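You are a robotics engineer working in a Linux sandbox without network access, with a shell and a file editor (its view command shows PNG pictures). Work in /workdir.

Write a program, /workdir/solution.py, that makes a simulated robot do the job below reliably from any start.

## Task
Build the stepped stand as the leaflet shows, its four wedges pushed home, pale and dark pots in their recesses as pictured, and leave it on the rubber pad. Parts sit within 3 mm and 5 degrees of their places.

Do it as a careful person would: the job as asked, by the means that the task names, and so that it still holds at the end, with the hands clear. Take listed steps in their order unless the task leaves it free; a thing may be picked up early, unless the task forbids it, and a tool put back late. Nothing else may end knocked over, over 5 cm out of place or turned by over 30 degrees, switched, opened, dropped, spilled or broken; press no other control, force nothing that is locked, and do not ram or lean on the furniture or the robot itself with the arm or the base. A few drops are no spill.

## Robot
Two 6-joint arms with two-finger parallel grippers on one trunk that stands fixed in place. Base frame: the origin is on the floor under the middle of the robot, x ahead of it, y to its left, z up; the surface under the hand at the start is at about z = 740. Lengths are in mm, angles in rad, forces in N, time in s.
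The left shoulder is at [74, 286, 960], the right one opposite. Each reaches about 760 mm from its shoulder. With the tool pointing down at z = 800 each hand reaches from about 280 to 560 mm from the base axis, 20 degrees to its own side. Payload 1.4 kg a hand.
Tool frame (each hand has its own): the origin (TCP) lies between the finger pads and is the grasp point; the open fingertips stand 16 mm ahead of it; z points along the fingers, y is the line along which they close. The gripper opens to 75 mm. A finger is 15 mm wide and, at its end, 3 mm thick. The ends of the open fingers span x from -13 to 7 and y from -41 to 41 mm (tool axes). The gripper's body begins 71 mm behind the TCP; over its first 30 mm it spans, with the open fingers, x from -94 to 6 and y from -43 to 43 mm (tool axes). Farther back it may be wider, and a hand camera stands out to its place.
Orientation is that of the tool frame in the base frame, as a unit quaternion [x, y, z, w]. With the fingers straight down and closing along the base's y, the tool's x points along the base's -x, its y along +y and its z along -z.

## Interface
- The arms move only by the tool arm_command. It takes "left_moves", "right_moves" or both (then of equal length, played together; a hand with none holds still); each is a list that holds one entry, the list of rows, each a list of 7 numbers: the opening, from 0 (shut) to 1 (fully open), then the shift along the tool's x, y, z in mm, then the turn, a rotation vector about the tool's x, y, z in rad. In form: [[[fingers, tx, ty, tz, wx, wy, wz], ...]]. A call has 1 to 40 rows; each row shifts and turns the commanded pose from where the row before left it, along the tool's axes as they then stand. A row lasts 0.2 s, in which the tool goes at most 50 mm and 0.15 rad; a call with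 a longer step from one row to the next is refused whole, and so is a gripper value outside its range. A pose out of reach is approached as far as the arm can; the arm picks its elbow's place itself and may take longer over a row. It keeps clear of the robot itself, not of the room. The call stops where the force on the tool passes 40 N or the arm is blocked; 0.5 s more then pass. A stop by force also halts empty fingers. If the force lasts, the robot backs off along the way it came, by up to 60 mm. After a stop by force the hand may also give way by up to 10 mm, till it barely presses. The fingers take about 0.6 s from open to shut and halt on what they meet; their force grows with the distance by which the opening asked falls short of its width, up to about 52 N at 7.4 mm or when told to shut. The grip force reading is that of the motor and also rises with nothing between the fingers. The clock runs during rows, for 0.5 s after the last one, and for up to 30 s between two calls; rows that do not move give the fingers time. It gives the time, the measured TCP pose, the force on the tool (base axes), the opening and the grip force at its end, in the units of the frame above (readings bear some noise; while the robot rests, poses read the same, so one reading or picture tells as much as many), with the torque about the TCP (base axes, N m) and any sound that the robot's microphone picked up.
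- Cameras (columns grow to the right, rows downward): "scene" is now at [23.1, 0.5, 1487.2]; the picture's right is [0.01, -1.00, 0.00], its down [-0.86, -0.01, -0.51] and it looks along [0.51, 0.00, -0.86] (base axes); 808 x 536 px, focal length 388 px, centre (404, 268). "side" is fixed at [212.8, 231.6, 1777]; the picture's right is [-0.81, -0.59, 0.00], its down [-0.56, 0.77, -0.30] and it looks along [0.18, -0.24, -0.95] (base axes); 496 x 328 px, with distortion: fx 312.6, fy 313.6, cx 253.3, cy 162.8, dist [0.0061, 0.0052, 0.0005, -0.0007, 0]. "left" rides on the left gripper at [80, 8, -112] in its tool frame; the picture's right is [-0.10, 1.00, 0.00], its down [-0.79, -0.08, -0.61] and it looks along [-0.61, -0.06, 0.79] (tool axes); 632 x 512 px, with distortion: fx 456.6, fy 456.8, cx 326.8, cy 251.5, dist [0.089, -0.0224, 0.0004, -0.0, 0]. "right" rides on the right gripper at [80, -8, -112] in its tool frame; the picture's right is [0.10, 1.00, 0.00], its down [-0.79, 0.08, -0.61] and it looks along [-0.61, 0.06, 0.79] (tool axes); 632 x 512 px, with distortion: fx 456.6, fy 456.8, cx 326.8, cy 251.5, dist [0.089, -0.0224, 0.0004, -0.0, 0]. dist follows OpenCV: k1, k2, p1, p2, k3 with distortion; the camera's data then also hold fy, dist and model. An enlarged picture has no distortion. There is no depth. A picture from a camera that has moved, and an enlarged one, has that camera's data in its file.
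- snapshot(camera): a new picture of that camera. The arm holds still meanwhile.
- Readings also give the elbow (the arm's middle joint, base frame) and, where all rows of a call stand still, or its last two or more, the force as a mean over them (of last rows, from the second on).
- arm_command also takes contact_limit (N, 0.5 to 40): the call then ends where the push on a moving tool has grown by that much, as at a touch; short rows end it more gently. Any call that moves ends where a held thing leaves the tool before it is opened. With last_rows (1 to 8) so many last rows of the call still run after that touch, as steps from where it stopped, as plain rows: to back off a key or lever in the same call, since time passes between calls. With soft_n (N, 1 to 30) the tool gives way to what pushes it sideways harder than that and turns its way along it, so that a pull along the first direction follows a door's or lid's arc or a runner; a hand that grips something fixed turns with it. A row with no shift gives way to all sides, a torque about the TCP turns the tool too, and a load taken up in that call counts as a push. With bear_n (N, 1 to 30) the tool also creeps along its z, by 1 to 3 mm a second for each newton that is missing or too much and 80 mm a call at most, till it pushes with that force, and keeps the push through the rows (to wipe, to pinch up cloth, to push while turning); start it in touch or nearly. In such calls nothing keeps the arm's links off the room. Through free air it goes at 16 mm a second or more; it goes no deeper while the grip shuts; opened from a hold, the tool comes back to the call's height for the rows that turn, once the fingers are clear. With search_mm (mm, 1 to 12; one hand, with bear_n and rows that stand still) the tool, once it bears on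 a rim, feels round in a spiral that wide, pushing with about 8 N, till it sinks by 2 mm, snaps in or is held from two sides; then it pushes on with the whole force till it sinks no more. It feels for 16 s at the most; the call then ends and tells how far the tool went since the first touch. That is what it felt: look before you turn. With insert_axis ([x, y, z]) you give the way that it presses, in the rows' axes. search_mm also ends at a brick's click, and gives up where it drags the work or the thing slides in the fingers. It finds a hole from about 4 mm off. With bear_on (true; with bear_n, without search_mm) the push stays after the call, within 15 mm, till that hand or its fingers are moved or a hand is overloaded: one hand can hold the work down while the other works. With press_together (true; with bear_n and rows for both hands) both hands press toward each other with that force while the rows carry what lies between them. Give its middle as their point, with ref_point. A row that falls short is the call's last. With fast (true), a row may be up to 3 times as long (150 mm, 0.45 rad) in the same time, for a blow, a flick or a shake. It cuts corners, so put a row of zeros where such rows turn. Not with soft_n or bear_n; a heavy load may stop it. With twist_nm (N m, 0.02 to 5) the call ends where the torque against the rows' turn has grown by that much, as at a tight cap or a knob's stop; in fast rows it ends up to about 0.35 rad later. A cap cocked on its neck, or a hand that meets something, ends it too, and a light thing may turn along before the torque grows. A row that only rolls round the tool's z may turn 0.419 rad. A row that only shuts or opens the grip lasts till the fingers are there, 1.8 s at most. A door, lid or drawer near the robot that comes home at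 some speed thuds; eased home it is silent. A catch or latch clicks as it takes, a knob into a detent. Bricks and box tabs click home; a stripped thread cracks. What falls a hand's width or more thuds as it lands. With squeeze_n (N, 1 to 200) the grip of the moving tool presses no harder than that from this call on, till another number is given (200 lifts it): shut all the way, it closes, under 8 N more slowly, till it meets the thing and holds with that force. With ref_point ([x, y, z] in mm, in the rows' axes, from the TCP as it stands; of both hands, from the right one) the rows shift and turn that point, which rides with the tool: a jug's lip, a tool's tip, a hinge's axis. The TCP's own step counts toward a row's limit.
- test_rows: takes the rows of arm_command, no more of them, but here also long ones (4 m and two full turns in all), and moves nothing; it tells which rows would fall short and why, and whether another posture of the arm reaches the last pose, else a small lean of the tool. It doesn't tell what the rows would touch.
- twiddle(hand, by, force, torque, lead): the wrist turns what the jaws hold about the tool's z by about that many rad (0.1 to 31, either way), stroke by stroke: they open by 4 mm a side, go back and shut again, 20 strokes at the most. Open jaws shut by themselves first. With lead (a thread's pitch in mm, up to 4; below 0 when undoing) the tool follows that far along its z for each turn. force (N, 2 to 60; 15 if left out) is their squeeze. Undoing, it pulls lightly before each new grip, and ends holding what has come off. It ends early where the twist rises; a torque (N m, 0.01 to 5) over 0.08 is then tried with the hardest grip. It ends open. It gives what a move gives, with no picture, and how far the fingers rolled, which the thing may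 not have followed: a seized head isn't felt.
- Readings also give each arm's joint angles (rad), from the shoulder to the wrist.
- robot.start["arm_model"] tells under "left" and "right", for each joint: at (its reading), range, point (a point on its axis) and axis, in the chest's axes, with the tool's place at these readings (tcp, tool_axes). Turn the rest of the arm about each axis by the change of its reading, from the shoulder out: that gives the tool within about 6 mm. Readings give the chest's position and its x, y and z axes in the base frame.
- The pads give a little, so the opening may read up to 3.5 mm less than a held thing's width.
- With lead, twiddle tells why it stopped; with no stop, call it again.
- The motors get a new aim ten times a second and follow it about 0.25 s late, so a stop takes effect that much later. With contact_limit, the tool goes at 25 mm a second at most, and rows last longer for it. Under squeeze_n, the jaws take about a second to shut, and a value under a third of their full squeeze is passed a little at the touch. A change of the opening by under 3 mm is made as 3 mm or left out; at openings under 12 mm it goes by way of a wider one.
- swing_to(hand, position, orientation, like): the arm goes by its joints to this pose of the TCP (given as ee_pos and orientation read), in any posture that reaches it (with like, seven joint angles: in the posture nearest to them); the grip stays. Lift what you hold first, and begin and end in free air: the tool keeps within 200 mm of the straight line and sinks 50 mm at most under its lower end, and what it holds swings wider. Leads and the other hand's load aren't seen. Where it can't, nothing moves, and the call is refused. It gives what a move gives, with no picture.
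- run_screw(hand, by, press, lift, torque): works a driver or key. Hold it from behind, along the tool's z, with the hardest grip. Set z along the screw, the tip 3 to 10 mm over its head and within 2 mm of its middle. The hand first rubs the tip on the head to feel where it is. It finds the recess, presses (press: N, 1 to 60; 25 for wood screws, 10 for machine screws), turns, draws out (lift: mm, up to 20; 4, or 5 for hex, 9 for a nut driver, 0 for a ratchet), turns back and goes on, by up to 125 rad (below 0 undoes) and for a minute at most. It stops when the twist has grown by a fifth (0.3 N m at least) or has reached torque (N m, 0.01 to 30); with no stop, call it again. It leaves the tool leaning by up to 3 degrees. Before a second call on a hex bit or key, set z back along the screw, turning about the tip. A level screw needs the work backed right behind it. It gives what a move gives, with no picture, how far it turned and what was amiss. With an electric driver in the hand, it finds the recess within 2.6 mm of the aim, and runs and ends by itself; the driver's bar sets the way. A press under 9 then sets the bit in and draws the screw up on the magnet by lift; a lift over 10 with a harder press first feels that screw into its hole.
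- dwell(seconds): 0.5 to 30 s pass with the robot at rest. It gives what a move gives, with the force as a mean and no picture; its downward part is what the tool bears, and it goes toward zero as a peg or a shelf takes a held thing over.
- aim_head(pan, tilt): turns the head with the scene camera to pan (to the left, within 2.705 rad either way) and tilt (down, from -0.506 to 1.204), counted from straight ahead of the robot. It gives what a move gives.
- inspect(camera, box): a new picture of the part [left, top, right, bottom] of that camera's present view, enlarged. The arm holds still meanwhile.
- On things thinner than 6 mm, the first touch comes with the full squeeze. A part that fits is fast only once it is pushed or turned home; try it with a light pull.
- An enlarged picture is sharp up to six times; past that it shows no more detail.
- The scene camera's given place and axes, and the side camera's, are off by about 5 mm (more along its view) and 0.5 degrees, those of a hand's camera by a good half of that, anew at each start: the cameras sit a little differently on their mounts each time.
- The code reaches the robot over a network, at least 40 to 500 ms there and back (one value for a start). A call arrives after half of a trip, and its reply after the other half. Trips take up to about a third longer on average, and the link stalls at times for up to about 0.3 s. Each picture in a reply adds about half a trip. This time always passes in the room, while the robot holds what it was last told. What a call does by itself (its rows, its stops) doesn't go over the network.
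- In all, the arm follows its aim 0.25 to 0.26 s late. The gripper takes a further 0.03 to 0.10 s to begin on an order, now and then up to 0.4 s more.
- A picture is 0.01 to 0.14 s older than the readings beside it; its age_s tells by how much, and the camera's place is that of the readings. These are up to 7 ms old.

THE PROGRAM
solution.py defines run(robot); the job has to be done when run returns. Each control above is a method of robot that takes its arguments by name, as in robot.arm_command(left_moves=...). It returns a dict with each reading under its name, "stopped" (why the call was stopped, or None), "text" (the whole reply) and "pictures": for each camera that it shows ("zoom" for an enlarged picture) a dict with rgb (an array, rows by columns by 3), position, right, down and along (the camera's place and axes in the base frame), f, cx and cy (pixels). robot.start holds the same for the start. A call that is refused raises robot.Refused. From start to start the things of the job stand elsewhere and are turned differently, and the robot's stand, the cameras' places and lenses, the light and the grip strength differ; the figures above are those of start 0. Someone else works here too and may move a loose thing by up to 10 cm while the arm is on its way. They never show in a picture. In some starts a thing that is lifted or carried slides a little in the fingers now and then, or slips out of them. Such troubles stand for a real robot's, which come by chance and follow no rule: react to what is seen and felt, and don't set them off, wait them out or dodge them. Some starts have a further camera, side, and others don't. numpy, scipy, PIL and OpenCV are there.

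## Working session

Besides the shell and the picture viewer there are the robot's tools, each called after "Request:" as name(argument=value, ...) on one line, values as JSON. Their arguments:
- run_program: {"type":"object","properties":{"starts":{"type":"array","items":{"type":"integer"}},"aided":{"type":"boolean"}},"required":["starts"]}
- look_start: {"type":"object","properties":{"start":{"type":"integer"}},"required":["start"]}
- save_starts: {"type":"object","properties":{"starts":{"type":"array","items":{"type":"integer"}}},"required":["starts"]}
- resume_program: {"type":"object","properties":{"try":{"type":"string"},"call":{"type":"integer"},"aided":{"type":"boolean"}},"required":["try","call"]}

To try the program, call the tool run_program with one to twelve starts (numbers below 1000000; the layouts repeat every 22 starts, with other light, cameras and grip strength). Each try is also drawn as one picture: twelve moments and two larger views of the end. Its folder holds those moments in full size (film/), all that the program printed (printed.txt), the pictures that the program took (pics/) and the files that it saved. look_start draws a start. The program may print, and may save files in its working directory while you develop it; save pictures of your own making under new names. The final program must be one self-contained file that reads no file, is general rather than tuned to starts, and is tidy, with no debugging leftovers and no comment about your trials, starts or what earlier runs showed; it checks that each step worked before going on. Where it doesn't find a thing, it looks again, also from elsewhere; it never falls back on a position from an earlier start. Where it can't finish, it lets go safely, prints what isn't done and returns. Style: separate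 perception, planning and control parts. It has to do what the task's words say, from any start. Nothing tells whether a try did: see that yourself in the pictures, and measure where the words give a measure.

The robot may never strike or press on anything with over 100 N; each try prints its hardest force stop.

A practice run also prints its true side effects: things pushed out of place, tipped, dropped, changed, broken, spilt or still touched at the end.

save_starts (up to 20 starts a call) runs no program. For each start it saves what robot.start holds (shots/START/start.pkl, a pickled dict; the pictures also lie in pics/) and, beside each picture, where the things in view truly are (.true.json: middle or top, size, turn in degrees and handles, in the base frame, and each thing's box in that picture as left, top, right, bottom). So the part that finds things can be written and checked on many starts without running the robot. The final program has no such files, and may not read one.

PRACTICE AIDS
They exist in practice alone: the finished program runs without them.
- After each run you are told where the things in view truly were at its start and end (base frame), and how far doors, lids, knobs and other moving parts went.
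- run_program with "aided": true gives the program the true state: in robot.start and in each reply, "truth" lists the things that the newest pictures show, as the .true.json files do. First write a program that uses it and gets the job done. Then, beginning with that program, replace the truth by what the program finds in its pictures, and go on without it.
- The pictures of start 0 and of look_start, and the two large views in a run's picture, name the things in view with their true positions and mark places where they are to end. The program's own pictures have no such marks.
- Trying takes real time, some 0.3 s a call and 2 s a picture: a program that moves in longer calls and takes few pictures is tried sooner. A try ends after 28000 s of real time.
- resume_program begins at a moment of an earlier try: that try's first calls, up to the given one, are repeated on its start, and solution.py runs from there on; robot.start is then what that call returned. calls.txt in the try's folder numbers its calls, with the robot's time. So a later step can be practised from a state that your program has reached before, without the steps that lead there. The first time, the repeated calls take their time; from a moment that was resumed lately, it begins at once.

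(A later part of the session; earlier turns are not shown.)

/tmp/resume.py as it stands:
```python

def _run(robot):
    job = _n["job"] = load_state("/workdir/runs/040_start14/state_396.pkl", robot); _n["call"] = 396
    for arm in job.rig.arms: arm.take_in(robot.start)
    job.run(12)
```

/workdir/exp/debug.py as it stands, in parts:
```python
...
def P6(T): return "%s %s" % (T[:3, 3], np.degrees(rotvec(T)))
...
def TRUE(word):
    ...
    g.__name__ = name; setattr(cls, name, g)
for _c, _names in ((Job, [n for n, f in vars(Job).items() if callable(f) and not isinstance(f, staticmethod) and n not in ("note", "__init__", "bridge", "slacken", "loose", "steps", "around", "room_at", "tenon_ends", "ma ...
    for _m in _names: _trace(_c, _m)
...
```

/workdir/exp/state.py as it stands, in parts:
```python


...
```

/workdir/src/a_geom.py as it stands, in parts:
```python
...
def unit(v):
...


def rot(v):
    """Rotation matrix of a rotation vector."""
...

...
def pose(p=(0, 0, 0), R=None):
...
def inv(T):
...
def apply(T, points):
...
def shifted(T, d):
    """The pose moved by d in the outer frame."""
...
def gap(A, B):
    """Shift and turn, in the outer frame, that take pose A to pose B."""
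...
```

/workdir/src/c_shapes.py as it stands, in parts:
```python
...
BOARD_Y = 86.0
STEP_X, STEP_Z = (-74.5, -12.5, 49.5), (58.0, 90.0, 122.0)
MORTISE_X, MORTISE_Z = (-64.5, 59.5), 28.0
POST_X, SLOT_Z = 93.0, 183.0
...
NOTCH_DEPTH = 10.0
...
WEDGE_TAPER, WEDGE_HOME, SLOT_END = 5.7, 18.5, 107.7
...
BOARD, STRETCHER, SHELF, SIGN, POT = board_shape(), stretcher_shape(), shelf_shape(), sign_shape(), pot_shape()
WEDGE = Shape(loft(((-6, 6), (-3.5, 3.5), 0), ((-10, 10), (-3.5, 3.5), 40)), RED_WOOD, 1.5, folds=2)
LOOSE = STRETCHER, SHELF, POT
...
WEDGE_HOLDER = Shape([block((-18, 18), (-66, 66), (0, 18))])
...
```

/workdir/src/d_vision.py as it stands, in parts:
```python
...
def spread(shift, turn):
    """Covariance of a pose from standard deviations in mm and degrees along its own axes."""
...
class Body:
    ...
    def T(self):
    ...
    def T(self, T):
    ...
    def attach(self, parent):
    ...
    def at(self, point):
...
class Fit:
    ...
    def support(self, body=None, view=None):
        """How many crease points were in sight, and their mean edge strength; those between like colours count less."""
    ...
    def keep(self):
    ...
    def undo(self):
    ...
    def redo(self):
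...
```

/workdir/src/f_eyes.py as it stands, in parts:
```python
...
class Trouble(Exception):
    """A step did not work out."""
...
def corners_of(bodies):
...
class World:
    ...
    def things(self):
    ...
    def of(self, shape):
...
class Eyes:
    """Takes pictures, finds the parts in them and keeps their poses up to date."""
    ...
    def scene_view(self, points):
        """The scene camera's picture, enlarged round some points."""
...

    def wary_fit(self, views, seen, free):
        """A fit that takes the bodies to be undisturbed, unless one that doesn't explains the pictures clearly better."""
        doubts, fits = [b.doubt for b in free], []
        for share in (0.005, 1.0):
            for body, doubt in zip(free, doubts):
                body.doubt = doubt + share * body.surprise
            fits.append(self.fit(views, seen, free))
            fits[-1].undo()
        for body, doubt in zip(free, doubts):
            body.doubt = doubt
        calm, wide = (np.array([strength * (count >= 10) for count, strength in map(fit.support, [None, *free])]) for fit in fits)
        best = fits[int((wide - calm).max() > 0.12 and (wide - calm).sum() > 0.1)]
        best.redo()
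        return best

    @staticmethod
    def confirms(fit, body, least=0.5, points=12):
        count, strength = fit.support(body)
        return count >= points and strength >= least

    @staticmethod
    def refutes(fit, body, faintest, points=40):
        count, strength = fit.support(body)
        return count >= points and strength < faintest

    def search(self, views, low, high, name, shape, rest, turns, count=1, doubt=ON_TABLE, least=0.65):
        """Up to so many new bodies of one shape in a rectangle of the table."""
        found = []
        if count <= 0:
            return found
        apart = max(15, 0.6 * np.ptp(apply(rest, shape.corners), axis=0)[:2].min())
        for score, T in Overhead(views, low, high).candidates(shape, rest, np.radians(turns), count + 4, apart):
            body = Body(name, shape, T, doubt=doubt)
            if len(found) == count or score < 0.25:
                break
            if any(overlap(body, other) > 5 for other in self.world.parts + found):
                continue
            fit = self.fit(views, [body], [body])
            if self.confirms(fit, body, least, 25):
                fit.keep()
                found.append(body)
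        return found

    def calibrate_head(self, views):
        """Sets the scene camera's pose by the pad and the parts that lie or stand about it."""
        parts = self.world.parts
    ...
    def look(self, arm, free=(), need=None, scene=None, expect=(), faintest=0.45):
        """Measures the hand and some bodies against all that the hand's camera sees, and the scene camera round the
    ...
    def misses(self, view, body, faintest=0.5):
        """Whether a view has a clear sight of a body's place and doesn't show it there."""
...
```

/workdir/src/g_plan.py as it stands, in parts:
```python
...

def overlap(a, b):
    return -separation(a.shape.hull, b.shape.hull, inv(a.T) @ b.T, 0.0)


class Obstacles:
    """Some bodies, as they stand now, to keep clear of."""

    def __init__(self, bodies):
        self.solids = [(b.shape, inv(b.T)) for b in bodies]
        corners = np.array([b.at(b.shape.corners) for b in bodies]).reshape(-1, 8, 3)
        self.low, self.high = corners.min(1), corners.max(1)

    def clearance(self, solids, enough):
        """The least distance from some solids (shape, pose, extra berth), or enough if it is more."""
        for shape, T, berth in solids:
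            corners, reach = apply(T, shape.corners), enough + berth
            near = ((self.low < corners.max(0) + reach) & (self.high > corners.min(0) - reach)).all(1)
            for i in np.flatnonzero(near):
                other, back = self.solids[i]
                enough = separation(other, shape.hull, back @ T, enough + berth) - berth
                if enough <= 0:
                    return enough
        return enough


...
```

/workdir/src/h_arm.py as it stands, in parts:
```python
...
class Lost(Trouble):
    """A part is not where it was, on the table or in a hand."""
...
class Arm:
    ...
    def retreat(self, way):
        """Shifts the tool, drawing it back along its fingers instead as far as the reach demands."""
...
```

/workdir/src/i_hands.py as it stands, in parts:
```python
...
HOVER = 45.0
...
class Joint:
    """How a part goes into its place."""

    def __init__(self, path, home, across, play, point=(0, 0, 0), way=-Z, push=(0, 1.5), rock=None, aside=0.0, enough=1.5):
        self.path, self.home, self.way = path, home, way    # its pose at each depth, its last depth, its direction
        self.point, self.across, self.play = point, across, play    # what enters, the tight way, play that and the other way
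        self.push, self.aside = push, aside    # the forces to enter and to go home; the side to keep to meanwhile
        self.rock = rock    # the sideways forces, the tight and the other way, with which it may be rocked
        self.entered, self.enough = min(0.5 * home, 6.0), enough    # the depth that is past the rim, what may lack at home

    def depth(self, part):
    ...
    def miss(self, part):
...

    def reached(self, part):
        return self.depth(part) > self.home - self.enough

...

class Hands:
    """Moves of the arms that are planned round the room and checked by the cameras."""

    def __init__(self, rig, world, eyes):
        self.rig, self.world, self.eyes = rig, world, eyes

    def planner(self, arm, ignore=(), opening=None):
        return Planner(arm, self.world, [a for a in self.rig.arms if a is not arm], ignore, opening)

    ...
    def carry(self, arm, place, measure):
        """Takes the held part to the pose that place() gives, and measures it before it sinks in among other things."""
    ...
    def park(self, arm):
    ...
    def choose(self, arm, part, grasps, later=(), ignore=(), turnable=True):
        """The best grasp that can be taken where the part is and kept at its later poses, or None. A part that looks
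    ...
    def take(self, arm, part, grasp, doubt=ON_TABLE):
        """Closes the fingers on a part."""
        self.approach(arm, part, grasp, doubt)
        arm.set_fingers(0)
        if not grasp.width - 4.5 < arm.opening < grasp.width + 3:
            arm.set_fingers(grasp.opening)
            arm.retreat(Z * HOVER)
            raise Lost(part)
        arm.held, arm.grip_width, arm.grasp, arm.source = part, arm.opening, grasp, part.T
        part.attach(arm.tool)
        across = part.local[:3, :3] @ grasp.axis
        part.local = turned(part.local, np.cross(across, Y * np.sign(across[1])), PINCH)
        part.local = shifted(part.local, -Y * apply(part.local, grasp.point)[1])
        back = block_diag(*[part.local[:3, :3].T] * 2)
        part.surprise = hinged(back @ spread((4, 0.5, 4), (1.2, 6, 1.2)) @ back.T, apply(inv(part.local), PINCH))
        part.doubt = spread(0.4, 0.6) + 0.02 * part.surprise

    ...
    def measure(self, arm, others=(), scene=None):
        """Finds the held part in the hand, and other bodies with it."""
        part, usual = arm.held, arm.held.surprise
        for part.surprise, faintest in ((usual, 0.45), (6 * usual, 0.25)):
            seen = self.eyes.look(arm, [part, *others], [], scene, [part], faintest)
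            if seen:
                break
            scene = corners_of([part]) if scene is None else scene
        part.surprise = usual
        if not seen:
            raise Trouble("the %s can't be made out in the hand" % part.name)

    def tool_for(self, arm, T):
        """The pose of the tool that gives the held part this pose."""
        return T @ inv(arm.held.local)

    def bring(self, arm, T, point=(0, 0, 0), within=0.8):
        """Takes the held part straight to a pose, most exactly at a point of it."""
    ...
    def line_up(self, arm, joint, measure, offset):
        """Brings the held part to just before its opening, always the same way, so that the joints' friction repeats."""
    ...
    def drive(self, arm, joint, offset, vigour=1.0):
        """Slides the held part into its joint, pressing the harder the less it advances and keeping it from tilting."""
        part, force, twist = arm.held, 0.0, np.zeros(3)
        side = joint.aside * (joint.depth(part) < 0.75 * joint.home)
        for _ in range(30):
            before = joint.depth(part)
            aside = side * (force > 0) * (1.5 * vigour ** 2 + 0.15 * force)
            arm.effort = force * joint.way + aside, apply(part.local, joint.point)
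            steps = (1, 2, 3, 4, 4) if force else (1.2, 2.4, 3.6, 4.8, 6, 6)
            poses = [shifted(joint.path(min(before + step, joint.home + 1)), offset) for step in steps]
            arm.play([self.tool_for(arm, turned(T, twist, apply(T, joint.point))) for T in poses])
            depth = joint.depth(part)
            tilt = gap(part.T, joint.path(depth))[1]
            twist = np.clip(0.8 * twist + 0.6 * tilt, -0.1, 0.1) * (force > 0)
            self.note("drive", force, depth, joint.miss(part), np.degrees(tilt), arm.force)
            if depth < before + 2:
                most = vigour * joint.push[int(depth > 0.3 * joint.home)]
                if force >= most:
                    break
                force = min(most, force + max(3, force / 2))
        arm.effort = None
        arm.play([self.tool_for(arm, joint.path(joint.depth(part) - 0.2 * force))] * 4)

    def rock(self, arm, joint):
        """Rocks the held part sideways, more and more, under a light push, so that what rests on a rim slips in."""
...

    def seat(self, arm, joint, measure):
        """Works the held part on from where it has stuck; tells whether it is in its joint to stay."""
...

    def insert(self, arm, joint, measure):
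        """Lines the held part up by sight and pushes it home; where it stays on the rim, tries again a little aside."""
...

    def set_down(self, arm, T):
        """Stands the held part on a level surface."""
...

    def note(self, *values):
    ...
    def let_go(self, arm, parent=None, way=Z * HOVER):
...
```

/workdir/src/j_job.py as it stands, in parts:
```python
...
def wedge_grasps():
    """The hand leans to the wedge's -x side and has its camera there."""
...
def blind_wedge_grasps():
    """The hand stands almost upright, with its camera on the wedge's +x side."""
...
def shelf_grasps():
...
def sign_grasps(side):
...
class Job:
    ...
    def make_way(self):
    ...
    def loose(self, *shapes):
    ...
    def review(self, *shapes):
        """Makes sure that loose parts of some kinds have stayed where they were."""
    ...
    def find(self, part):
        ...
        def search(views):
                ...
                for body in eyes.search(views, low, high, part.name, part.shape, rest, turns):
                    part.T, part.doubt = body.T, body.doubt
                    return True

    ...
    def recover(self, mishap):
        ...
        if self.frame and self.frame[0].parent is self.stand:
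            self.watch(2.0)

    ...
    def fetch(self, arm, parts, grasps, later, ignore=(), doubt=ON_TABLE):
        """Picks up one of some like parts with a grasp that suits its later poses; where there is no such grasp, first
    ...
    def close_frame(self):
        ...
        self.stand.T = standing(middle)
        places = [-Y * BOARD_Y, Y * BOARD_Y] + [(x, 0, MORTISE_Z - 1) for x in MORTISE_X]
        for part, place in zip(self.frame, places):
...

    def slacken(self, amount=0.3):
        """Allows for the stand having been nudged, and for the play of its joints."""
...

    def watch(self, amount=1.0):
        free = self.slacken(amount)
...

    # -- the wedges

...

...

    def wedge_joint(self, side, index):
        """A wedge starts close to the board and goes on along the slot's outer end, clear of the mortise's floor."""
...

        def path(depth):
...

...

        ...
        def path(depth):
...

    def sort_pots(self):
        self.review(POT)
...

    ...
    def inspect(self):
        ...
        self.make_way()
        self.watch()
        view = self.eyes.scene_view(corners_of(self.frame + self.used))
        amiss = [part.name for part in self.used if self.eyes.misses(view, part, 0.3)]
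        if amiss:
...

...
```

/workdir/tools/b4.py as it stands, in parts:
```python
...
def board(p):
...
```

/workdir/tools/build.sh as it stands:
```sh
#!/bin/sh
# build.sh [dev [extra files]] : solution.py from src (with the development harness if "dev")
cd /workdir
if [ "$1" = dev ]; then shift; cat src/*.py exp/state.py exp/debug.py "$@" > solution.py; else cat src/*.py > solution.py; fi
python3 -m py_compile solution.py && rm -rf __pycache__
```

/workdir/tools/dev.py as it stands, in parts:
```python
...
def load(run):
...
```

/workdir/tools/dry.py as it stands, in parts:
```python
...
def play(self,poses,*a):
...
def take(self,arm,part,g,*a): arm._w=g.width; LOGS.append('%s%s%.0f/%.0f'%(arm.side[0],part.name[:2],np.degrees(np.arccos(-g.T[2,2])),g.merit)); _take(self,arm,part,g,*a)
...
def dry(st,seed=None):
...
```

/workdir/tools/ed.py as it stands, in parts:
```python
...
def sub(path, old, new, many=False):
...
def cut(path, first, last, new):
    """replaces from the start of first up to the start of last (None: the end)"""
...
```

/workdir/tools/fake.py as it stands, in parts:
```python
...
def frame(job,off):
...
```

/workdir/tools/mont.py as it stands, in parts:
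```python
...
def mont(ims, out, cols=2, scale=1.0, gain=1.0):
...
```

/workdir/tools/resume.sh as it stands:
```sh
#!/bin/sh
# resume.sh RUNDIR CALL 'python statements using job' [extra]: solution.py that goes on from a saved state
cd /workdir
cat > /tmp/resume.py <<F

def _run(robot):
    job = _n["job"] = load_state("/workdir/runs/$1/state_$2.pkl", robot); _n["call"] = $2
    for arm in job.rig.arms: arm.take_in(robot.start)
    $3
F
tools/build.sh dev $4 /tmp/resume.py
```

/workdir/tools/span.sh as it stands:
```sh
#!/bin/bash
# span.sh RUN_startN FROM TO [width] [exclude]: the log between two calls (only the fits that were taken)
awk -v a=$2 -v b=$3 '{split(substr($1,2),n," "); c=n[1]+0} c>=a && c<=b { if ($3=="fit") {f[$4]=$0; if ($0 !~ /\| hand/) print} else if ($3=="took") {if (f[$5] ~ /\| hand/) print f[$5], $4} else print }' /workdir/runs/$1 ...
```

```bash
cd /workdir && N=40 tools/span.sh 041_start14 408 447 185 "> (route|choose)|chose| route | (pot) [0-9]+/"; python3 - <<'E'
import pickle
last=None
for n,t,cam,tr,arms in pickle.load(open('/workdir/runs/041_start14/truths.pkl','rb')):
    tr=tr.get('things',tr) if isinstance(tr,dict) else tr or []
    s=[(x['centre'],x.get('yaw'),x.get('tilt')) for x in tr if 'centre' in x and x['name']=='wedge' and x['centre'][2]>782]
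    if s!=last and s and n<447: print(n,s,arms['right'][0][:3,3].round(1)); last=s
E
```

```text
[408] r 3 at [564.2 -424.5 792.7] miss [-1 -1.6 -1.3] F [-0.1 0 -0.7] o 18.80
[409] r 1 at [565.1 -424.6 792.6] miss [-1.9 -1.5 -1.2] F [1 0.7 -0.3] o 5.80
[410] r 6 at [565.7 -424.8 815.9] miss [-0.6 0.2 1.6] F [0.4 0.2 -0.1] o 5.80
[411] fit 11 426/0.82 | hand 51/0.87 d[0.5 -0.4 0.7] [0.1 -0.1 0.1]; wedge 51/0.87 d[0.4 -0.3 0.3] [0.2 0.4 -0.5] calm
[412] r 40 at [341.7 -119.2 856.5] miss [-2.5 -1.2 -18 ] F [-1.5 0.3 -0.6] o 5.80
[413] r 4 at [342.1 -119.2 840.2] miss [-2.9 -1.2 -1.7] F [1 0.7 0.1] o 5.80
[414] fit 13 394/0.68 | hand 51/0.79 d[0.1 0.3 -0.4] [-0.1 -0.3 0.3]; wedge 51/0.79 d[0.8 0.1 -0.3] [0 -0.3 0 ] calm
[415] r 4 at [341.8 -120.7 827.1] miss [-2.5 -0.3 -0.3] F [0.6 -0.4 -0.5] o 5.80
[416] r 3 at [340.7 -120.3 826.8] miss [-1.4 -0.7 0 ] F [1 -0.4 0.7] o 5.80
[417] r 3 at [339.4 -120.5 826.6] miss [-0.1 -0.5 0.2] F [1.2 0.3 0.3] o 5.80
[418] r 5 at [338.5 -120.3 825.5] miss [0.8 -0.7 -2.7] F [0.3 0.1 4.4] o 5.80
[418] > let_go right
[419] r 2 at [338.8 -120 826 ] miss [-0.4 -0.3 -0.5] F [0.3 -0.3 1.5] o 5.80
[420] r 1 at [338.5 -120.1 825.7] miss [-0 -0.2 -0.2] F [0.9 0.6 0.6] o 18.80
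[421] r 7 at [336.9 -120.3 870 ] miss [1.6 0.1 0.7] F [-0.2 -0.3 -0.3] o 18.80
[422] fit 15 566/0.82 | hand 0/0.00 d[0.4 0.3 -0.1] [-0.2 -0.2 0 ]; wedge 87/0.94 d[0.8 0.1 -0 ] [-0.1 -0 0.7] calm
[422] > take right wedge 
[423] r 40 at [338.7 -111.2 868.8] miss [1.3 -2.7 0.3] F [-0.5 0.1 -0.1] o 18.80
[424] r 1 at [338.7 -111.2 868.9] miss [1.3 -2.7 0.2] F [-1.1 -0.6 0.2] o 18.80
[425] fit 17 429/0.83 | hand 0/0.00 d[-2.6 0.5 -0.6] [0.2 -0.5 0.2]; wedge 62/0.92 d[-1 0.3 0 ] [0.3 0.3 0.3] calm
[426] r 5 at [340.9 -113.9 840.2] miss [-1 -0.8 -0.1] F [0.8 0.2 0.7] o 18.80
[427] fit 19 346/0.82 | hand 0/0.00 d[0.9 -0.5 -0.1] [0.3 -0.3 -0.1]; wedge 65/0.89 d[0 -0.1 -0 ] [0.1 -0.1 0 ] calm
[428] r 4 at [338.8 -114.5 823.9] miss [1.3 -0.2 2.7] F [-1.6 -1.4 1 ] o 18.80
[429] r 3 at [340.2 -115.7 826.6] miss [0 0.9 -0 ] F [0.2 0.2 -1.3] o 18.80
[430] r 3 at [341.7 -115.3 826.3] miss [-1.5 0.5 -2.2] F [1.1 0.4 0.1] o 18.80
[431] r 3 at [339.2 -114.2 824 ] miss [1 -0.6 0.1] F [0.7 -0.5 0.5] o 18.80
[432] r 3 at [339.2 -114.1 823.9] miss [1 -0.6 0.2] F [-1 1.1 0.1] o 18.80
[433] r 3 at [340.1 -115.5 824.2] miss [0.1 0.8 -0.1] F [-1.4 -0.7 0.1] o 18.80
[434] r 1 at [340.2 -115.6 824.3] miss [-0 0.8 -0.2] F [-1 0 -0.6] o 6.00
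[435] r 6 at [341.5 -116 849.7] miss [-1.3 0.5 -0.5] F [-1 0.4 0 ] o 6.00
[436] fit 21 333/0.79 | hand 63/0.87 d[-1.2 0.5 -0.5] [0.6 -0.3 0 ]; wedge 63/0.87 d[0.6 -0 -0.2] [-0.5 -0.6 -0.3] calm
[437] r 15 at [462.6 -224.5 937.7] miss [0.6 0 0.3] F [-1.5 0.9 -0.9] o 6.00
[439] fit 23 1227/0.86 1075/0.86 | hand 144/0.70 d[-0.1 -0.7 0.5] [-0.2 -0.6 -0.1]; wedge 144/0.70 d[0.4 0.1 1.2] [0.1 0.3 0 ]; stand 837/0.87 d[-0.4 -0.6 0 ] [-0 0 0]; board 554/0.83 d
[440] r 11 at [465.4 -228.2 837.4] miss [-2.2 2.5 -0.6] F [0.3 0.8 0.6] o 6.00
[442] fit 26 465/0.86 854/0.88 | hand 38/0.84 d[-0.4 0 0 ] [-0.1 -0.4 -0.1]; wedge 38/0.84 d[1.5 0.3 2.8] [-0.3 0.2 0.6]; stand 598/0.88 d[-0.4 0 0 ] [-0 0 0.1]; board 398/0.83 d[0 -0.1
[443] r 4 at [465.4 -224 826.6] miss [-1.2 2.2 -1.3] F [-0.9 -0.2 -0.5] o 6.00
[444] r 3 at [463.8 -221.3 824.3] miss [0.4 -0.5 1.1] F [0.5 -0.2 0.1] o 6.00
[445] r 8 at [463.6 -221.3 823 ] miss [0.6 -0.6 -1.4] F [0.7 -0.2 1.5] o 6.00
[447] fit 27 334/0.84 800/0.89 | hand 0/0.00 d[0.1 -0.1 -0.1] [0 -0.1 -0.1]; wedge 0/0.00 d[0 0 0] [0 0 0]; stand 577/0.86 d[-0 -0 0] [-0 0 0]; board 379/0.80 d[0 -0 -0] [-0 0 -0] calm
[447] line [-0.6 0.7 0 ] -2.80
411 [([571.0, -427.0, 788.0], 0.0, 1)] [ 565.7 -424.8  815.9]
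414 [([343.0, -114.0, 813.0], 91.0, 1)] [ 342.1 -119.2  840.2]
422 [([341.0, -115.0, 798.0], 91.0, 1)] [ 336.9 -120.3  870. ]
436 [([341.0, -115.0, 823.0], 92.0, 0)] [ 341.5 -116.   849.7]
438 [([463.0, -221.0, 912.0], 91.0, 5)] [ 462.6 -224.5  937.7]
441 [([466.0, -224.0, 813.0], 91.0, 5)] [ 465.4 -228.2  837.4]
446 [([464.0, -217.0, 799.0], 91.0, 5)] [ 463.6 -221.3  823. ]
```

```bash
cd /workdir && grep -E "fit 2[3-6] |took" runs/041_start14/log.txt | sed -n '/fit 23 /,/took.* 26/p' | sed 's/  */ /g' | cut -c1-175; python3 - <<'E'
import cv2,sys
sys.path.insert(0,'/workdir/tools')
from mont import mont
r='/workdir/runs/041_start14/'
ims=[cv2.imread(r+f)[130:330,220:420] for f in ('f021_0.jpg','f023_0.jpg','f025_0.jpg','f026_0.jpg')]
mont(ims,'/tmp/m.png',4,2.0,1.2)
E
```

```text
[439 714s] fit 23 0.6s 1227/0.86 1075/0.86 | hand 144/0.70 d[-0.1 -0.7 0.5] [-0.2 -0.6 -0.1]; wedge 144/0.70 d[0.4 0.1 1.2] [0.1 0.3 0. ]; stand 837/0.87 d[-0.4 -0.6 0. ] [-0.
[439 714s] fit 24 0.7s 1241/0.86 1074/0.86 | hand 157/0.73 d[-0.1 -1. 0.4] [-0.2 -0.5 -0.2]; wedge 157/0.73 d[0.6 0.1 2. ] [-0. 0.4 0.6]; stand 839/0.88 d[-0.5 -0.7 0. ] [-0. 
[439 714s] took calm 23
[442 719s] fit 25 0.6s 464/0.84 855/0.88 | hand 38/0.75 d[-0.3 0.2 -0.1] [-0.1 -0.4 -0.1]; wedge 38/0.75 d[ 1.3 -0. 1. ] [-0.2 -0.8 0. ]; stand 599/0.87 d[-0. 0. 0.] [-0. 0. 0
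[442 719s] fit 26 0.6s 465/0.86 854/0.88 | hand 38/0.84 d[-0.4 0. 0. ] [-0.1 -0.4 -0.1]; wedge 38/0.84 d[1.5 0.3 2.8] [-0.3 0.2 0.6]; stand 598/0.88 d[-0.4 0. 0. ] [-0. 0. 0.1
[442 719s] took WIDE 26
```

View /tmp/m.png

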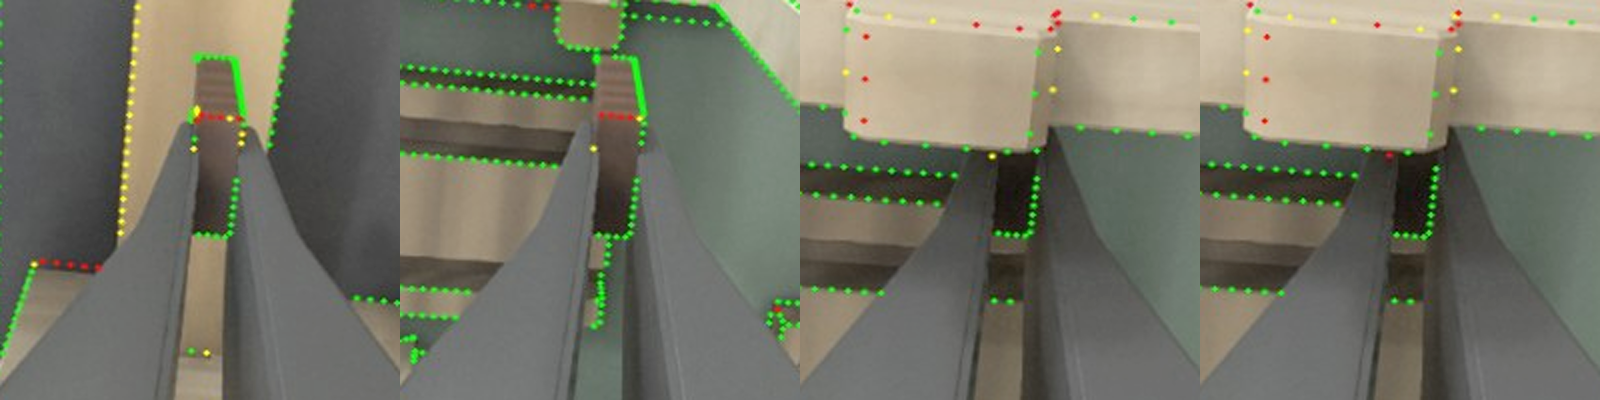

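```bash
cd /workdir && cat > /tmp/e.py <<'E'
exec(open('/workdir/tools/ed.py').read())
cut(G,'def overlap(a, b):','class Obstacles','''def overlap(a, b):
    """How deep the boxes round two bodies lie in each other."""
    axes = np.hstack([a.T[:3, :3], b.T[:3, :3]])
    p, q = (body.at(body.shape.corners) @ axes for body in (a, b))
    return (np.minimum(p.max(0), q.max(0)) - np.maximum(p.min(0), q.min(0))).min()


''')
cut(F,'    def wary_fit','    @staticmethod\n    def confirms','''    def wary_fit(self, views, seen, free):
        """A fit that takes the bodies to be undisturbed, but for those that the pictures show clearly better elsewhere
        and, with them, the first."""
        doubts = [b.doubt for b in free]

        def trial(disturbed):
            for body, doubt, share in zip(free, doubts, disturbed):
                body.doubt = doubt + max(0.005, share) * body.surprise
            fit = self.fit(views, seen, free)
            fit.undo()
            for body, doubt in zip(free, doubts):
                body.doubt = doubt
            return fit

        best, wide = trial([0] * len(free)), trial([1] * len(free))
        before, after = (np.array([fit.support(body) for body in (None, *free)]) for fit in (best, wide))
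        gains = (after - before)[:, 1] * (np.minimum(before, after)[:, 0] >= 10)
        if gains.max() > 0.12 and gains.sum() > 0.1:
            disturbed = [True, *(gains[2:] > 0.05)]
            best = wide if all(disturbed) else trial(disturbed)
        best.redo()
        return best

''')
sub(F,'''np.radians(turns), count + 4, apart):''','''np.radians(turns), count + 14, apart):''')
sub(F,'''            if len(found) == count or score < 0.25:
                break
            if any(overlap(body, other) > 5 for other in self.world.parts + found):
                continue
''','''            if len(found) == count or score < 0.25 or failures > 4:
                break
            if any(overlap(body, other) > 5 for other in others + found):
                continue
''')
sub(F,'''                found.append(body)
        return found
''','''                found.append(body)
            else:
                failures += 1
        return found
''')
sub(F,'''        found = []
        if count <= 0:''','''        found, failures, others = [], 0, self.world.things() if shape in LOOSE else self.world.parts
        if count <= 0:''')

# joints
sub(I,'''push=(0, 1.5), rock=None, aside=0.0, enough=1.5):''','''push=(0, 1.5), rock=None, aside=0.0, enough=1.5,
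                 tight=False):''')
sub(I,'''        self.rock = rock    # the sideways forces, the tight and the other way, with which it may be rocked
''','''        self.rock = rock    # the sideways forces, the tight and the other way, with which it may be rocked
        self.tight = tight    # whether it resists from the mouth on, as a rim does
''')
cut(I,'    def reached(self, part):','class Hands','''    def reached(self, part, slack=0.0):
        return self.depth(part) > self.home - self.enough - slack

    def seats(self, part):
        """Whether a part that has been let go sits well enough."""
        proud = (apply(self.path(self.home), part.shape.corners) - part.at(part.shape.corners)) @ self.way
        return proud.mean() < self.enough + 1.2 and proud.max() < self.enough + 2.5 and np.linalg.norm(self.miss(part)) < 4.5


''')
sub(I,'''        part, usual = arm.held, arm.held.surprise
''','''        part, usual, before = arm.held, arm.held.surprise, arm.held.local
''')
sub(I,'''            raise Trouble("the %s can't be made out in the hand" % part.name)
''','''            raise Trouble("the %s can't be made out in the hand" % part.name)
        middle = apply(part.local, part.shape.middle)
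        moved, sight = middle - apply(before, part.shape.middle), unit(middle - arm.camera.local[:3, 3])
        if part.shape is WEDGE and np.linalg.norm(moved) < 3.5:    # too thin for its size to tell its distance
            part.local = shifted(part.local, -(moved @ sight) * sight)
''')
sub(I,'''        """Slides the held part into its joint, pressing the harder the less it advances and keeping it from tilting."""
        part, force, twist = arm.held, 0.0, np.zeros(3)
''','''        """Slides the held part into its joint, pressing the harder the less it advances and keeping it from tilting.
        Tells how deep it got without a push."""
        part, force, twist, touch = arm.held, 0.0, np.zeros(3), None
''')
sub(I,'''            depth = joint.depth(part)
            tilt = gap(''','''            depth = joint.depth(part)
            touch = touch if force else depth
            tilt = gap(''')
sub(I,'''        arm.play([self.tool_for(arm, joint.path(joint.depth(part) - 0.2 * force))] * 4)
''','''        arm.play([self.tool_for(arm, joint.path(joint.depth(part) - 0.2 * force))] * 4)
        return touch
''')
cut(I,'    def seat(self','    def set_down','''    def seat(self, arm, joint, measure, offset=0.0, vigour=1.0):
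        """Drives the held part in and works it on from where it sticks; tells whether it is in its joint to stay."""
        part = arm.held
        touch = self.drive(arm, joint, offset, vigour)
        measure()
        self.note("driven", joint.depth(part), touch, TRUE(part.name))
        entered = min(joint.entered, touch + 1.2) if joint.tight else joint.entered
        for vigour in (1.25, 1.5):
            if joint.reached(part) or not joint.rock and joint.depth(part) < entered:
                break
            if joint.rock:
                self.rock(arm, joint)
            self.drive(arm, joint, 0, vigour)
            measure()
            self.note("driven again", joint.depth(part), TRUE(part.name))
        return joint.reached(part, 0.7) if joint.rock else joint.depth(part) > joint.entered

    def insert(self, arm, joint, measure):
        """Lines the held part up by sight and pushes it home; where it stays on the rim, tries again a little aside."""
        self.bring(arm, joint.path(-5), joint.point, 2.0)
        tries = (0, 1), (0, 1.2), (1, 1.2), (-1, 1.2), (2, 1.2), (-2, 1.2), (0, 1.5), (1, 1.5), (-1, 1.5)
        for side, vigour in tries[:4 if joint.rock else None]:
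            offset = 1.2 * side * joint.play[0] * joint.across
            self.line_up(arm, joint, measure, offset)
            if self.seat(arm, joint, measure, offset, vigour):
                return
            self.bring(arm, joint.path(-6), joint.point, 2.5)
        raise Trouble("the %s does not go into its place" % arm.held.name)

''')
sub(I,'''            arm.retreat(Z * HOVER)
            raise Lost(part)
''','''            arm.retreat(Z * HOVER)
            raise Trouble("the fingers have missed the %s" % part.name) if part.parent else Lost(part)
''')

# frame
cut(J,'        places = [-Y * BOARD_Y, Y * BOARD_Y]','    def slacken','''        self.watch()

''')
cut(J,'    def watch(self','    # -- the wedges','''    def watch(self):
        """Measures the frame afresh, beginning from its parts' due places."""
        places = [-Y * BOARD_Y, Y * BOARD_Y] + [(x, 0, MORTISE_Z - 1) for x in MORTISE_X]
        for part, place in zip(self.frame, places):
            part.parent, part.local = self.stand, pose(place)
        view = self.eyes.scene_view(corners_of(self.frame))
        for amount in (2.0, 0.5):
            fit = self.eyes.fit([view], self.frame, self.slacken(amount))
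            fit.keep()
        self.note("watch", P6(self.stand.T), *["%s %.2f" % (P6(part.local), fit.support(part)[1]) for part in self.boards])

''')
sub(J,'self.watch(2.0)','self.watch()')
sub(J,'''                    part.T, part.doubt = body.T, body.doubt
''','''                    part.parent, part.local, part.doubt = None, body.T, body.doubt
''')
cut(J,'    def wedge_joint','    def sort_pots','''    def wedge_joints(self, side, index):
        """The mouth of a slot and the rest of it. A wedge starts close to the board and goes on along the slot's outer
        end, clear of the mortise's floor."""
        stretcher = self.frame[2 + index]

        def path(depth):
            tilt = np.interp(depth, (3, 8, 13, 17), (4.7, 4.0, 4.0, WEDGE_TAPER))
            out = SLOT_END - 6 - max(depth, 0) * math.tan(math.radians(tilt + WEDGE_TAPER)) - np.interp(depth, (3, 8), (2.2, 0))
            R = rot(X * -side * math.radians(tilt)) @ np.array([-side * Y, side * X, Z]).T
            return stretcher.T @ pose((0, side * out, 6 - depth), R)

        across, along = stretcher.T[:3, :2].T
        mouth = Joint(path, 6, across, (0.7, 2.2), push=(9, 9), enough=2, tight=True)
        rest = Joint(path, WEDGE_HOME, across, mouth.play, push=(13, 13), aside=side * along, enough=1.8)
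        rest.entered = mouth.entered
        return mouth, rest

    def wedge(self, side, index):
        hands, stretcher, arm = self.hands, self.frame[2 + index], self.left if side > 0 else self.right
        self.make_way()
        self.review(POT)
        self.watch()
        mouth, joint = self.wedge_joints(side, index)

        def hover():
            return shifted(joint.path(-14), 5 * joint.aside)

        def measure():
            hands.measure(arm, self.slacken(), apply(joint.path(0), 2 * WEDGE.corners))

        part = max(self.loose(WEDGE), key=lambda b: (bool(b.parent), b.T[1, 3]))
        if part.parent is self.stand:
            part.T = joint.path(joint.depth(part))
            hands.take(arm, part, arm.grasp, spread(0.5, 0.3))
        else:
            face = apply(inv(stretcher.T), self.boards[side > 0].at((MORTISE_X[index], side * 6, MORTISE_Z + 7)))[1]
            home = shifted(joint.path(WEDGE_HOME), max(0, abs(face) - BOARD_Y - 6) * joint.aside)
            self.fetch(arm, [part], blind_wedge_grasps() if (side, index) == (-1, 1) else wedge_grasps(), [hover(), home],
                       self.world.of(WEDGE_HOLDER) + [stretcher], spread((1, 1, 0.1), 1.5))
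            hands.carry(arm, hover, measure)
            hands.insert(arm, mouth, measure)
        with contextlib.suppress(Trouble):    # the slot holds the wedge by now, and drawing it out would lift the frame
            hands.seat(arm, joint, measure)
        self.leave(arm, joint, joint.depth(part), Z * 25 + Y * side * 10)

    # -- shelves, sign and pots

    def bridge(self, x, z, depths, side=0):
        """The pose of a part that lies across the boards, so far under the same point of each. It is true to the board on
        one side, or midway."""
        ends = np.array([board.at((x, 0, z)) - Z * depth for board, depth in zip(self.boards, depths)])
        across = unit(ends[1] - ends[0])
        ahead = unit(np.cross(across, Z))
        spare = (ends[1] - ends[0]) / 2 - BOARD_Y * across
        return pose(ends.mean(0) + side * spare, np.array([ahead, across, np.cross(ahead, across)]).T)

    def end_joints(self, x, z, play, rock=None, enough=1.5):
        """A part goes onto one board and then draws that along till it fits the other, as the two may lean."""
        across = self.stand.T[:3, 1]
        return (Joint(lambda depth: self.bridge(x, z, (depth - 9, depth), 1), 5.5, across, play, Y * BOARD_Y, push=(0, 0),
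                      rock=rock, enough=2),
                Joint(lambda depth: self.bridge(x, z, (depth, max(depth, 5.5)), -1), 10, across, play, -Y * BOARD_Y,
                      rock=rock, enough=enough))

    def leave(self, arm, joint, depth=None, way=Z * HOVER):
        """Lets a part go, at home or at the given depth, and makes sure that it sits in its joint."""
        part = arm.held
        self.hands.let_go(arm, self.stand, way)
        part.T = joint.path(joint.home if depth is None else depth)
        part.doubt, part.surprise = spread(1, 0.7), spread(3, 4)
        seen = self.eyes.look(arm, [part, *self.slacken()[:1]], [], corners_of([part]), [part], 0.25)
        self.note("left", part.name, seen, joint.depth(part), P6(inv(joint.path(joint.home)) @ part.T), TRUE(part.name))
        if not seen and self.eyes.misses(self.eyes.scene_view(corners_of([part])), part, 0.3):
            part.attach(None)
            raise Lost(part)
        if not joint.seats(part):
            raise Trouble("the %s does not sit in its place" % part.name)
        self.used.append(part)

    def shelf(self, level):
        hands, arm, x, z = self.hands, self.left, STEP_X[level], STEP_Z[level] + 10
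        if level == 0:
            self.make_way()
            self.watch()
        self.review(SHELF)
        first, second = self.end_joints(x, z, (0.9, 3.0), rock=(2.8, 0.7))

        def hover():
            return self.bridge(x - 6, z, (-14, -10))

        def measure():
            hands.measure(arm, self.slacken()[:3], corners_of([arm.held]))

        self.fetch(arm, self.loose(SHELF), shelf_grasps(), [hover(), first.path(-5), second.path(10)])
        hands.carry(arm, hover, measure)
        hands.insert(arm, first, measure)
        hands.insert(arm, second, measure)
        self.leave(arm, second)

    def sign(self):
        hands, part = self.hands, self.world.of(SIGN)[0]
        self.make_way()
        self.watch()
        forks = Joint(lambda depth: self.bridge(POST_X, SLOT_Z + 22, (depth, depth)), 16, self.stand.T[:3, 0], (1.5, 4),
                      push=(0, 0), enough=4)
        first, second = self.end_joints(POST_X, SLOT_Z, (1.0, 3), enough=2)

        def measure():
            hands.measure(arm, self.slacken()[:3], corners_of([part]))

        later = [forks.path(-12), first.path(-5), second.path(NOTCH_DEPTH)]
        left = self.left.held or not self.right.held and hands.choose(self.left, part, sign_grasps(1), later)
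        arm = self.left if left else self.right
        self.fetch(arm, [part], sign_grasps(arm.sign), later, doubt=spread((1, 3, 0.1), (0.1, 2, 0.5)))
        hands.carry(arm, lambda: forks.path(-12), measure)
        for joint in (forks, first, second):
            hands.insert(arm, joint, measure)
        self.leave(arm, second)
        hands.park(arm)

''')
E
python3 /tmp/e.py && sed -i 's/"bridge", "slacken"/"bridge", "end_joints", "wedge_joints", "slacken"/' exp/debug.py && tools/build.sh dev && cat tools/dry.py | head -50; cat tools/fake.py | head -70
```

```text
"""Plans the whole job on a layout without physics or pictures."""
from fake import *
import traceback
import builtins; builtins.TRUE=lambda w:""
LOGS=[]
def play(self,poses,*a):
    if any(self.posture(T) is None for T in poses): raise Trouble('a place is out of reach')
    sl=min(self.slack(T) for T in poses)
    if sl<0.02: LOGS.append('slack %.2f %s'%(sl,self.side))
    put(self,poses[-1]); self.opening=self.opening if self.held else self.order; self.refresh()
Arm.play=play
def set_fingers(self,w):
    self.order=w; self.opening=w if w else self._w; self.refresh()
Arm.set_fingers=set_fingers
_take=Hands.take
def take(self,arm,part,g,*a): arm._w=g.width; LOGS.append('%s%s%.0f/%.0f'%(arm.side[0],part.name[:2],np.degrees(np.arccos(-g.T[2,2])),g.merit)); _take(self,arm,part,g,*a)
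Hands.take=take
_rake=Hands.slide
def rake(self,arm,part,g,T,pinch): LOGS.append('R%s%.0f/%.0f'%('IM' if pinch else 'AKE',np.linalg.norm(T[:3,3]-part.T[:3,3]),np.degrees(np.arccos(-g.T[2,2])))); _rake(self,arm,part,g,T,pinch)
Hands.slide=rake
Hands.insert=lambda self,arm,j,m:(self.bring(arm,j.path(-5)),self.bring(arm,j.path(j.home)))
Eyes.look=Eyes.check=lambda *a,**k:True
Job.inspect=Job.review=Job.watch=Job.find_wedges=Job.survey=Job.start_up=Job.measure_tenons=lambda *a:None
Job.note=lambda self,*a:a[0]=='TROUBLE' and LOGS.append('TROUBLE %s'%a[1])
def thread_on(self):
    self.hold(self.right,self.boards[0]); self.hold(self.left,self.boards[1],[self.stand.T@pose(Y*BOARD_Y)])
    self.hands.bring(self.left,self.stand.T@pose(Y*BOARD_Y))
Job.thread_on=thread_on
def _gu(self,r,u): raise r
Job.give_up=_gu
def dry(st,seed=None):
    job=fake(st); w=job.world; rng=np.random.default_rng(seed or 0); LOGS.clear()
    for a in job.rig.arms: a.order=a.opening
    job.boards=sorted(w.of(BOARD),key=lambda b:-b.T[1,3]); job.stand=Body('stand',None,w.pad.T@pose((-10,-14,0)))
    pots=[]
    for b in w.of(LEAFLET): b.T=pose((max(b.T[0,3],max(s.T[0,3] for s in w.of(STRETCHER) )+45),*b.T[1:3,3]))
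    for b in w.of(POT):
        w.parts.remove(b)
        if seed is None and all(np.linalg.norm(b.T[:3,3]-o.T[:3,3])>65 for o in pots): pots.append(b)
    while len(pots)<6:
        T=w.pad.T@pose((rng.uniform(-134,325),rng.uniform(-414,-156),-4),rot(Z*rng.uniform(-.8,.8)))
        if np.linalg.norm(T[:2,3]-(74,-286))<655 and all(np.linalg.norm(T[:3,3]-o.T[:3,3])>75 for o in pots) and Obstacles([b for b in w.things()+w.fences if b.shape is not TABLE]).clearance([(POT,T,0)],9)>(3 if T[1,3]-w.pad.T[1,3]<-390 else 8): pots.append(Body('pot',POT,T))
    w.parts+=pots; job.pale=[pots[i] for i in rng.permutation(6)[:3]]; job.sort_pots=lambda:None
    t=time.time()
    try:
        with contextlib.redirect_stdout(None): job.run()
        res='ok'
    except Exception as e: res='FAIL step %d %s %r'%(job.done,traceback.extract_tb(e.__traceback__)[-1].name,e)
    print(st,seed,np.round(w.pad.T[:2,3]),'%.0fs'%(time.time()-t),res,' '.join(LOGS) if '-v' in sys.argv or res!='ok' else ' '.join(l for l in LOGS if l[0] in 'RsT' or l[1:3] in ('po','sh','si')),flush=True)
    return job
from scene import *
LAY=pickle.load(open('/workdir/tools/layouts.pkl','rb'))
class FakeRobot:
    def __init__(s,st): s.start=pickle.load(open('/workdir/shots/%d/start.pkl'%st,'rb'))
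def put(arm,T):
    arm.q=arm.posture(T); arm.read=arm.kin.forward(arm.q); arm.calibration.follow(arm.q,arm.read); arm.refresh()
def fake(st):
    job=Job(FakeRobot(st)); w=job.world; L=LAY[st]; p=L['p']; S=truth_scene(st)
    w.set_pad(pose((*p,744)))
    w.parts+=[Body('board',BOARD,b.T) for b in S['board']]+[Body('shelf',SHELF,T) for _,T in L['sh']]+[Body('stretcher',STRETCHER,T) for _,T in L['sr']]+[Body('pot',POT,T) for _,T in L['po']]
    w.parts+=[Body('wedge',WEDGE,b.T) for b in S['wedge']]+[Body('sign',SIGN,pose((p[0]+175,p[1],745)))]
    w.fixtures+=[Body('rack',RACK,pose((p[0]-16,p[1]-205,740))),Body('wh',WEDGE_HOLDER,pose((p[0]+155,p[1]-310,740))),Body('sh',SIGN_HOLDER,pose((p[0]+175,p[1],740))),Body('leaflet',LEAFLET,pose((p[0]+255,p[1]+30,740)))]
    for a in job.rig.arms: put(a,job.hands.rest_pose(a))
    return job
def frame(job,off):
    w=job.world; S=w.pad.T@pose((*off,0))
    for b,s in zip(w.of(BOARD),(-1,1)): b.T=S@pose(Y*s*BOARD_Y)
    for b,x in zip(w.of(STRETCHER),MORTISE_X): b.T=S@pose((x,0,27))
    return S
```

```bash
cd /workdir && cat > /tmp/e.py <<'E'
exec(open('/workdir/tools/ed.py').read())
sub(J,'''        if part.parent is self.stand:
            part.T = joint.path(joint.depth(part))''','''        started = part.parent is self.stand
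        if started:
            part.T = joint.path(joint.depth(part))''')
sub(J,'''            hands.insert(arm, mouth, measure)
        with contextlib.suppress(Trouble):    # the slot holds the wedge by now, and drawing it out would lift the frame
            hands.seat(arm, joint, measure)
''','''        try:
            if not started:
                hands.insert(arm, mouth, measure)
            hands.seat(arm, joint, measure)
        except Trouble:
            if joint.depth(part) < mouth.entered:    # once the slot holds the wedge, drawing it out would lift the frame
                raise
''')
sub('/workdir/tools/dry.py','Eyes.look=Eyes.check','Hands.seat=lambda self,arm,j,m:self.bring(arm,j.path(j.home))\nEyes.look=Eyes.check')
E
python3 /tmp/e.py && cd tools && tail -8 dry.py; (for l in 0 2 4 6 8 10 12 14 16 18; do python3 dry.py $l; done > /tmp/d1.txt 2>&1 &  for l in 1 3 5 7 9 11 13 15 17 19; do python3 dry.py $l; done > /tmp/d2.txt 2>&1; wait); cat /tmp/d1.txt /tmp/d2.txt | sed 's/rpo[0-9]*\/-\?[0-9]* \?//g; s/None //' | cut -c1-150
```

```text
        with contextlib.redirect_stdout(None): job.run()
        res='ok'
    except Exception as e: res='FAIL step %d %s %r'%(job.done,traceback.extract_tb(e.__traceback__)[-1].name,e)
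    print(st,seed,np.round(w.pad.T[:2,3]),'%.0fs'%(time.time()-t),res,' '.join(LOGS) if '-v' in sys.argv or res!='ok' else ' '.join(l for l in LOGS if l[0] in 'RsT' or l[1:3] in ('po','sh','si')),flush=True)
    return job
if __name__=='__main__':
    for a in sys.argv[1:]:
        if a!='-v': dry(*map(int,a.split(':')))
0 [415.   0.] 16s FAIL step 10 pass_on Trouble("the wedge can't be brought to its place") rbo35/-1 lst30/-0 RAKE62/40 lst35/-1 rbo40/-2 rbo35/-1 lbo35
2 [415. -50.] 16s FAIL step 10 pass_on Trouble("the wedge can't be brought to its place") rbo35/-1 lst30/-0 RAKE32/40 lst31/-9 rbo35/-1 rbo35/-1 lbo35
4 [415.   0.] 14s FAIL step 10 pass_on Trouble("the wedge can't be brought to its place") rbo35/-1 lst30/-0 RAKE32/35 lst31/-9 rbo40/-2 rbo35/-1 lbo35
6 [365.   0.] 17s FAIL step 10 pass_on Trouble("the wedge can't be brought to its place") rbo35/-1 lst30/-0 lst30/-4 rbo35/-1 rbo35/-1 lbo35/-1 TROUBL
8 [415.   0.] 16s FAIL step 10 pass_on Trouble("the wedge can't be brought to its place") rbo35/-1 lst30/-0 RAKE32/40 lst31/-9 rbo40/-2 rbo35/-1 lbo35
10 [415. -50.] 14s FAIL step 10 pass_on Trouble("the wedge can't be brought to its place") rbo35/-1 lst45/-2 RAKE42/45 lst31/-9 rbo35/-1 rbo35/-1 lbo3
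12 [415. -50.] 16s FAIL step 10 pass_on Trouble("the wedge can't be brought to its place") rbo35/-1 lst30/-0 RAKE32/40 lst31/-9 rbo35/-1 rbo35/-1 lbo3
14 [ 415. -100.] 7s FAIL step 10 pass_on Trouble("the wedge can't be brought to its place") rbo35/-1 lst35/-1 RAKE32/45 lst35/-10 rbo35/-1 rbo35/-1 lb
16 [415.   0.] 13s FAIL step 10 pass_on Trouble("the wedge can't be brought to its place") rbo35/-1 lst30/-0 lst41/-15 rbo40/-2 rbo35/-1 lbo35/-1 TROU
18 [415.   0.] 15s FAIL step 10 pass_on Trouble("the wedge can't be brought to its place") rbo35/-1 lst25/-1 RAKE32/40 lst31/-9 rbo40/-2 rbo35/-1 lbo3
1 [415. -50.] 15s FAIL step 10 pass_on Trouble("the wedge can't be brought to its place") rbo35/-1 lst30/-0 RAKE32/40 lst30/-4 rbo35/-1 rbo35/-1 lbo35
3 [ 315. -100.] 8s FAIL step 10 pass_on Trouble("the wedge can't be brought to its place") rbo30/-2 lst30/-0 lst45/-2 rbo30/-2 rbo35/-1 lbo35/-1 TROUB
5 [365. -50.] 9s FAIL step 10 pass_on Trouble("the wedge can't be brought to its place") rbo35/-1 lst30/-0 lst30/-4 rbo35/-1 rbo35/-1 lbo35/-1 TROUBLE
7 [415.   0.] 15s FAIL step 10 pass_on Trouble("the wedge can't be brought to its place") rbo35/-1 lst30/-0 RAKE32/35 lst31/-9 rbo40/-2 rbo35/-1 lbo35
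9 [365. -50.] 9s FAIL step 10 pass_on Trouble("the wedge can't be brought to its place") rbo35/-1 lst30/-0 lst40/-2 rbo35/-1 rbo35/-1 lbo35/-1 TROUBLE
11 [415.   0.] 14s FAIL step 10 pass_on Trouble("the wedge can't be brought to its place") rbo35/-1 lst30/-0 RAKE42/40 lst26/-10 rbo40/-2 rbo35/-1 lbo
13 [ 365. -100.] 9s FAIL step 10 pass_on Trouble("the wedge can't be brought to its place") rbo35/-1 lst30/-0 lst35/-1 rbo35/-1 rbo35/-1 lbo35/-1 TROU
15 [315.   0.] 12s FAIL step 10 pass_on Trouble("the wedge can't be brought to its place") rbo30/-2 lst30/-0 lst35/-1 rbo30/-2 rbo35/-1 lbo35/-1 TROUB
17 [365. -50.] 9s FAIL step 10 pass_on Trouble("the wedge can't be brought to its place") rbo35/-1 lst30/-0 lst35/-1 rbo35/-1 rbo35/-1 lbo35/-1 TROUBL
19 [365. -50.] 10s FAIL step 10 pass_on Trouble("the wedge can't be brought to its place") rbo35/-1 lst30/-0 lst35/-1 rbo35/-1 rbo35/-1 lbo35/-1 TROUB
```

```bash
cd /workdir/tools && python3 - <<'E'
s=open('dry.py').read()
s=s.replace("Job.review=Job.watch=","Job.review=").replace("Job.note=lambda","""def _watch(self):
    for part,place in zip(self.frame,[-Y*BOARD_Y,Y*BOARD_Y]+[(x,0,MORTISE_Z-1) for x in MORTISE_X]): part.parent,part.local=self.stand,pose(place)
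Job.watch=_watch
Job.note=lambda""")
open('dry.py','w').write(s)
E
(python3 dry.py 0 2 4 6 8 10 12 14 16 18 > /tmp/d1.txt 2>&1 &  python3 dry.py 1 3 5 7 9 11 13 15 17 19 > /tmp/d2.txt 2>&1; wait); cat /tmp/d1.txt /tmp/d2.txt | sed 's/rpo[0-9]*\/-\?[0-9]* \?//g; s/None //; s/RAKE[0-9\/]* //g' | cut -c1-90
```

```text
0 [415.   0.] 51s ok lsh30/-1 lsh30/-1 lsh30/-1 lsi60/-4 
2 [415. -50.] 65s ok lsh30/-1 lsh30/-1 lsh30/-1 lsi60/-6 
4 [415.   0.] 53s ok lsh30/-1 lsh30/-1 lsh30/-1 lsi60/-4 
6 [365.   0.] 38s ok lsh30/-1 lsh30/-1 lsh30/-1 lsi50/-3 
8 [415.   0.] 58s ok lsh30/-1 lsh30/-1 lsh30/-1 lsi60/-4 
10 [415. -50.] 69s ok lsh30/-1 lsh30/-1 lsh30/-1 lsi60/-6 
12 [415. -50.] 70s ok lsh30/-1 lsh30/-1 lsh30/-1 lsi60/-6 
14 [ 415. -100.] 56s ok lsh30/-1 lsh30/-1 lsh35/-1 lsi60/-11 
16 [415.   0.] 51s ok lsh30/-1 lsh30/-1 lsh30/-1 lsi60/-4 
18 [415.   0.] 54s ok lsh30/-1 lsh30/-1 lsh30/-1 lsi60/-4 
1 [415. -50.] 66s ok lsh30/-1 lsh30/-1 lsh30/-1 lsi60/-6 
3 [ 315. -100.] 33s ok lsh30/-1 lsh30/-1 RIM32/5 lsh30/-1 lsi45/-2 
5 [365. -50.] 39s ok lsh30/-1 lsh30/-1 lsh30/-1 lsi55/-4 
7 [415.   0.] 59s ok lsh30/-1 lsh30/-1 lsh30/-1 lsi60/-4 
9 [365. -50.] 44s ok lsh30/-1 lsh30/-1 lsh30/-1 lsi55/-4 
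11 [415.   0.] 53s ok lsh30/-1 lsh30/-1 lsh30/-1 lsi60/-4 
13 [ 365. -100.] 45s ok lsh30/-1 lsh30/-1 lsh30/-1 lsi60/-4 
15 [315.   0.] 29s ok lsh30/-1 lsh30/-1 RIM32/5 lsh30/-1 lsi30/-0 
17 [365. -50.] 31s ok lsh30/-1 lsh30/-1 lsh30/-1 lsi55/-4 
19 [365. -50.] 40s ok lsh30/-1 lsh30/-1 lsh30/-1 lsi55/-4 
```

```bash
cd /workdir && tools/resume.sh 040_start19 656 'job.attempt(job.sign)'
```

```text
(no output)
```

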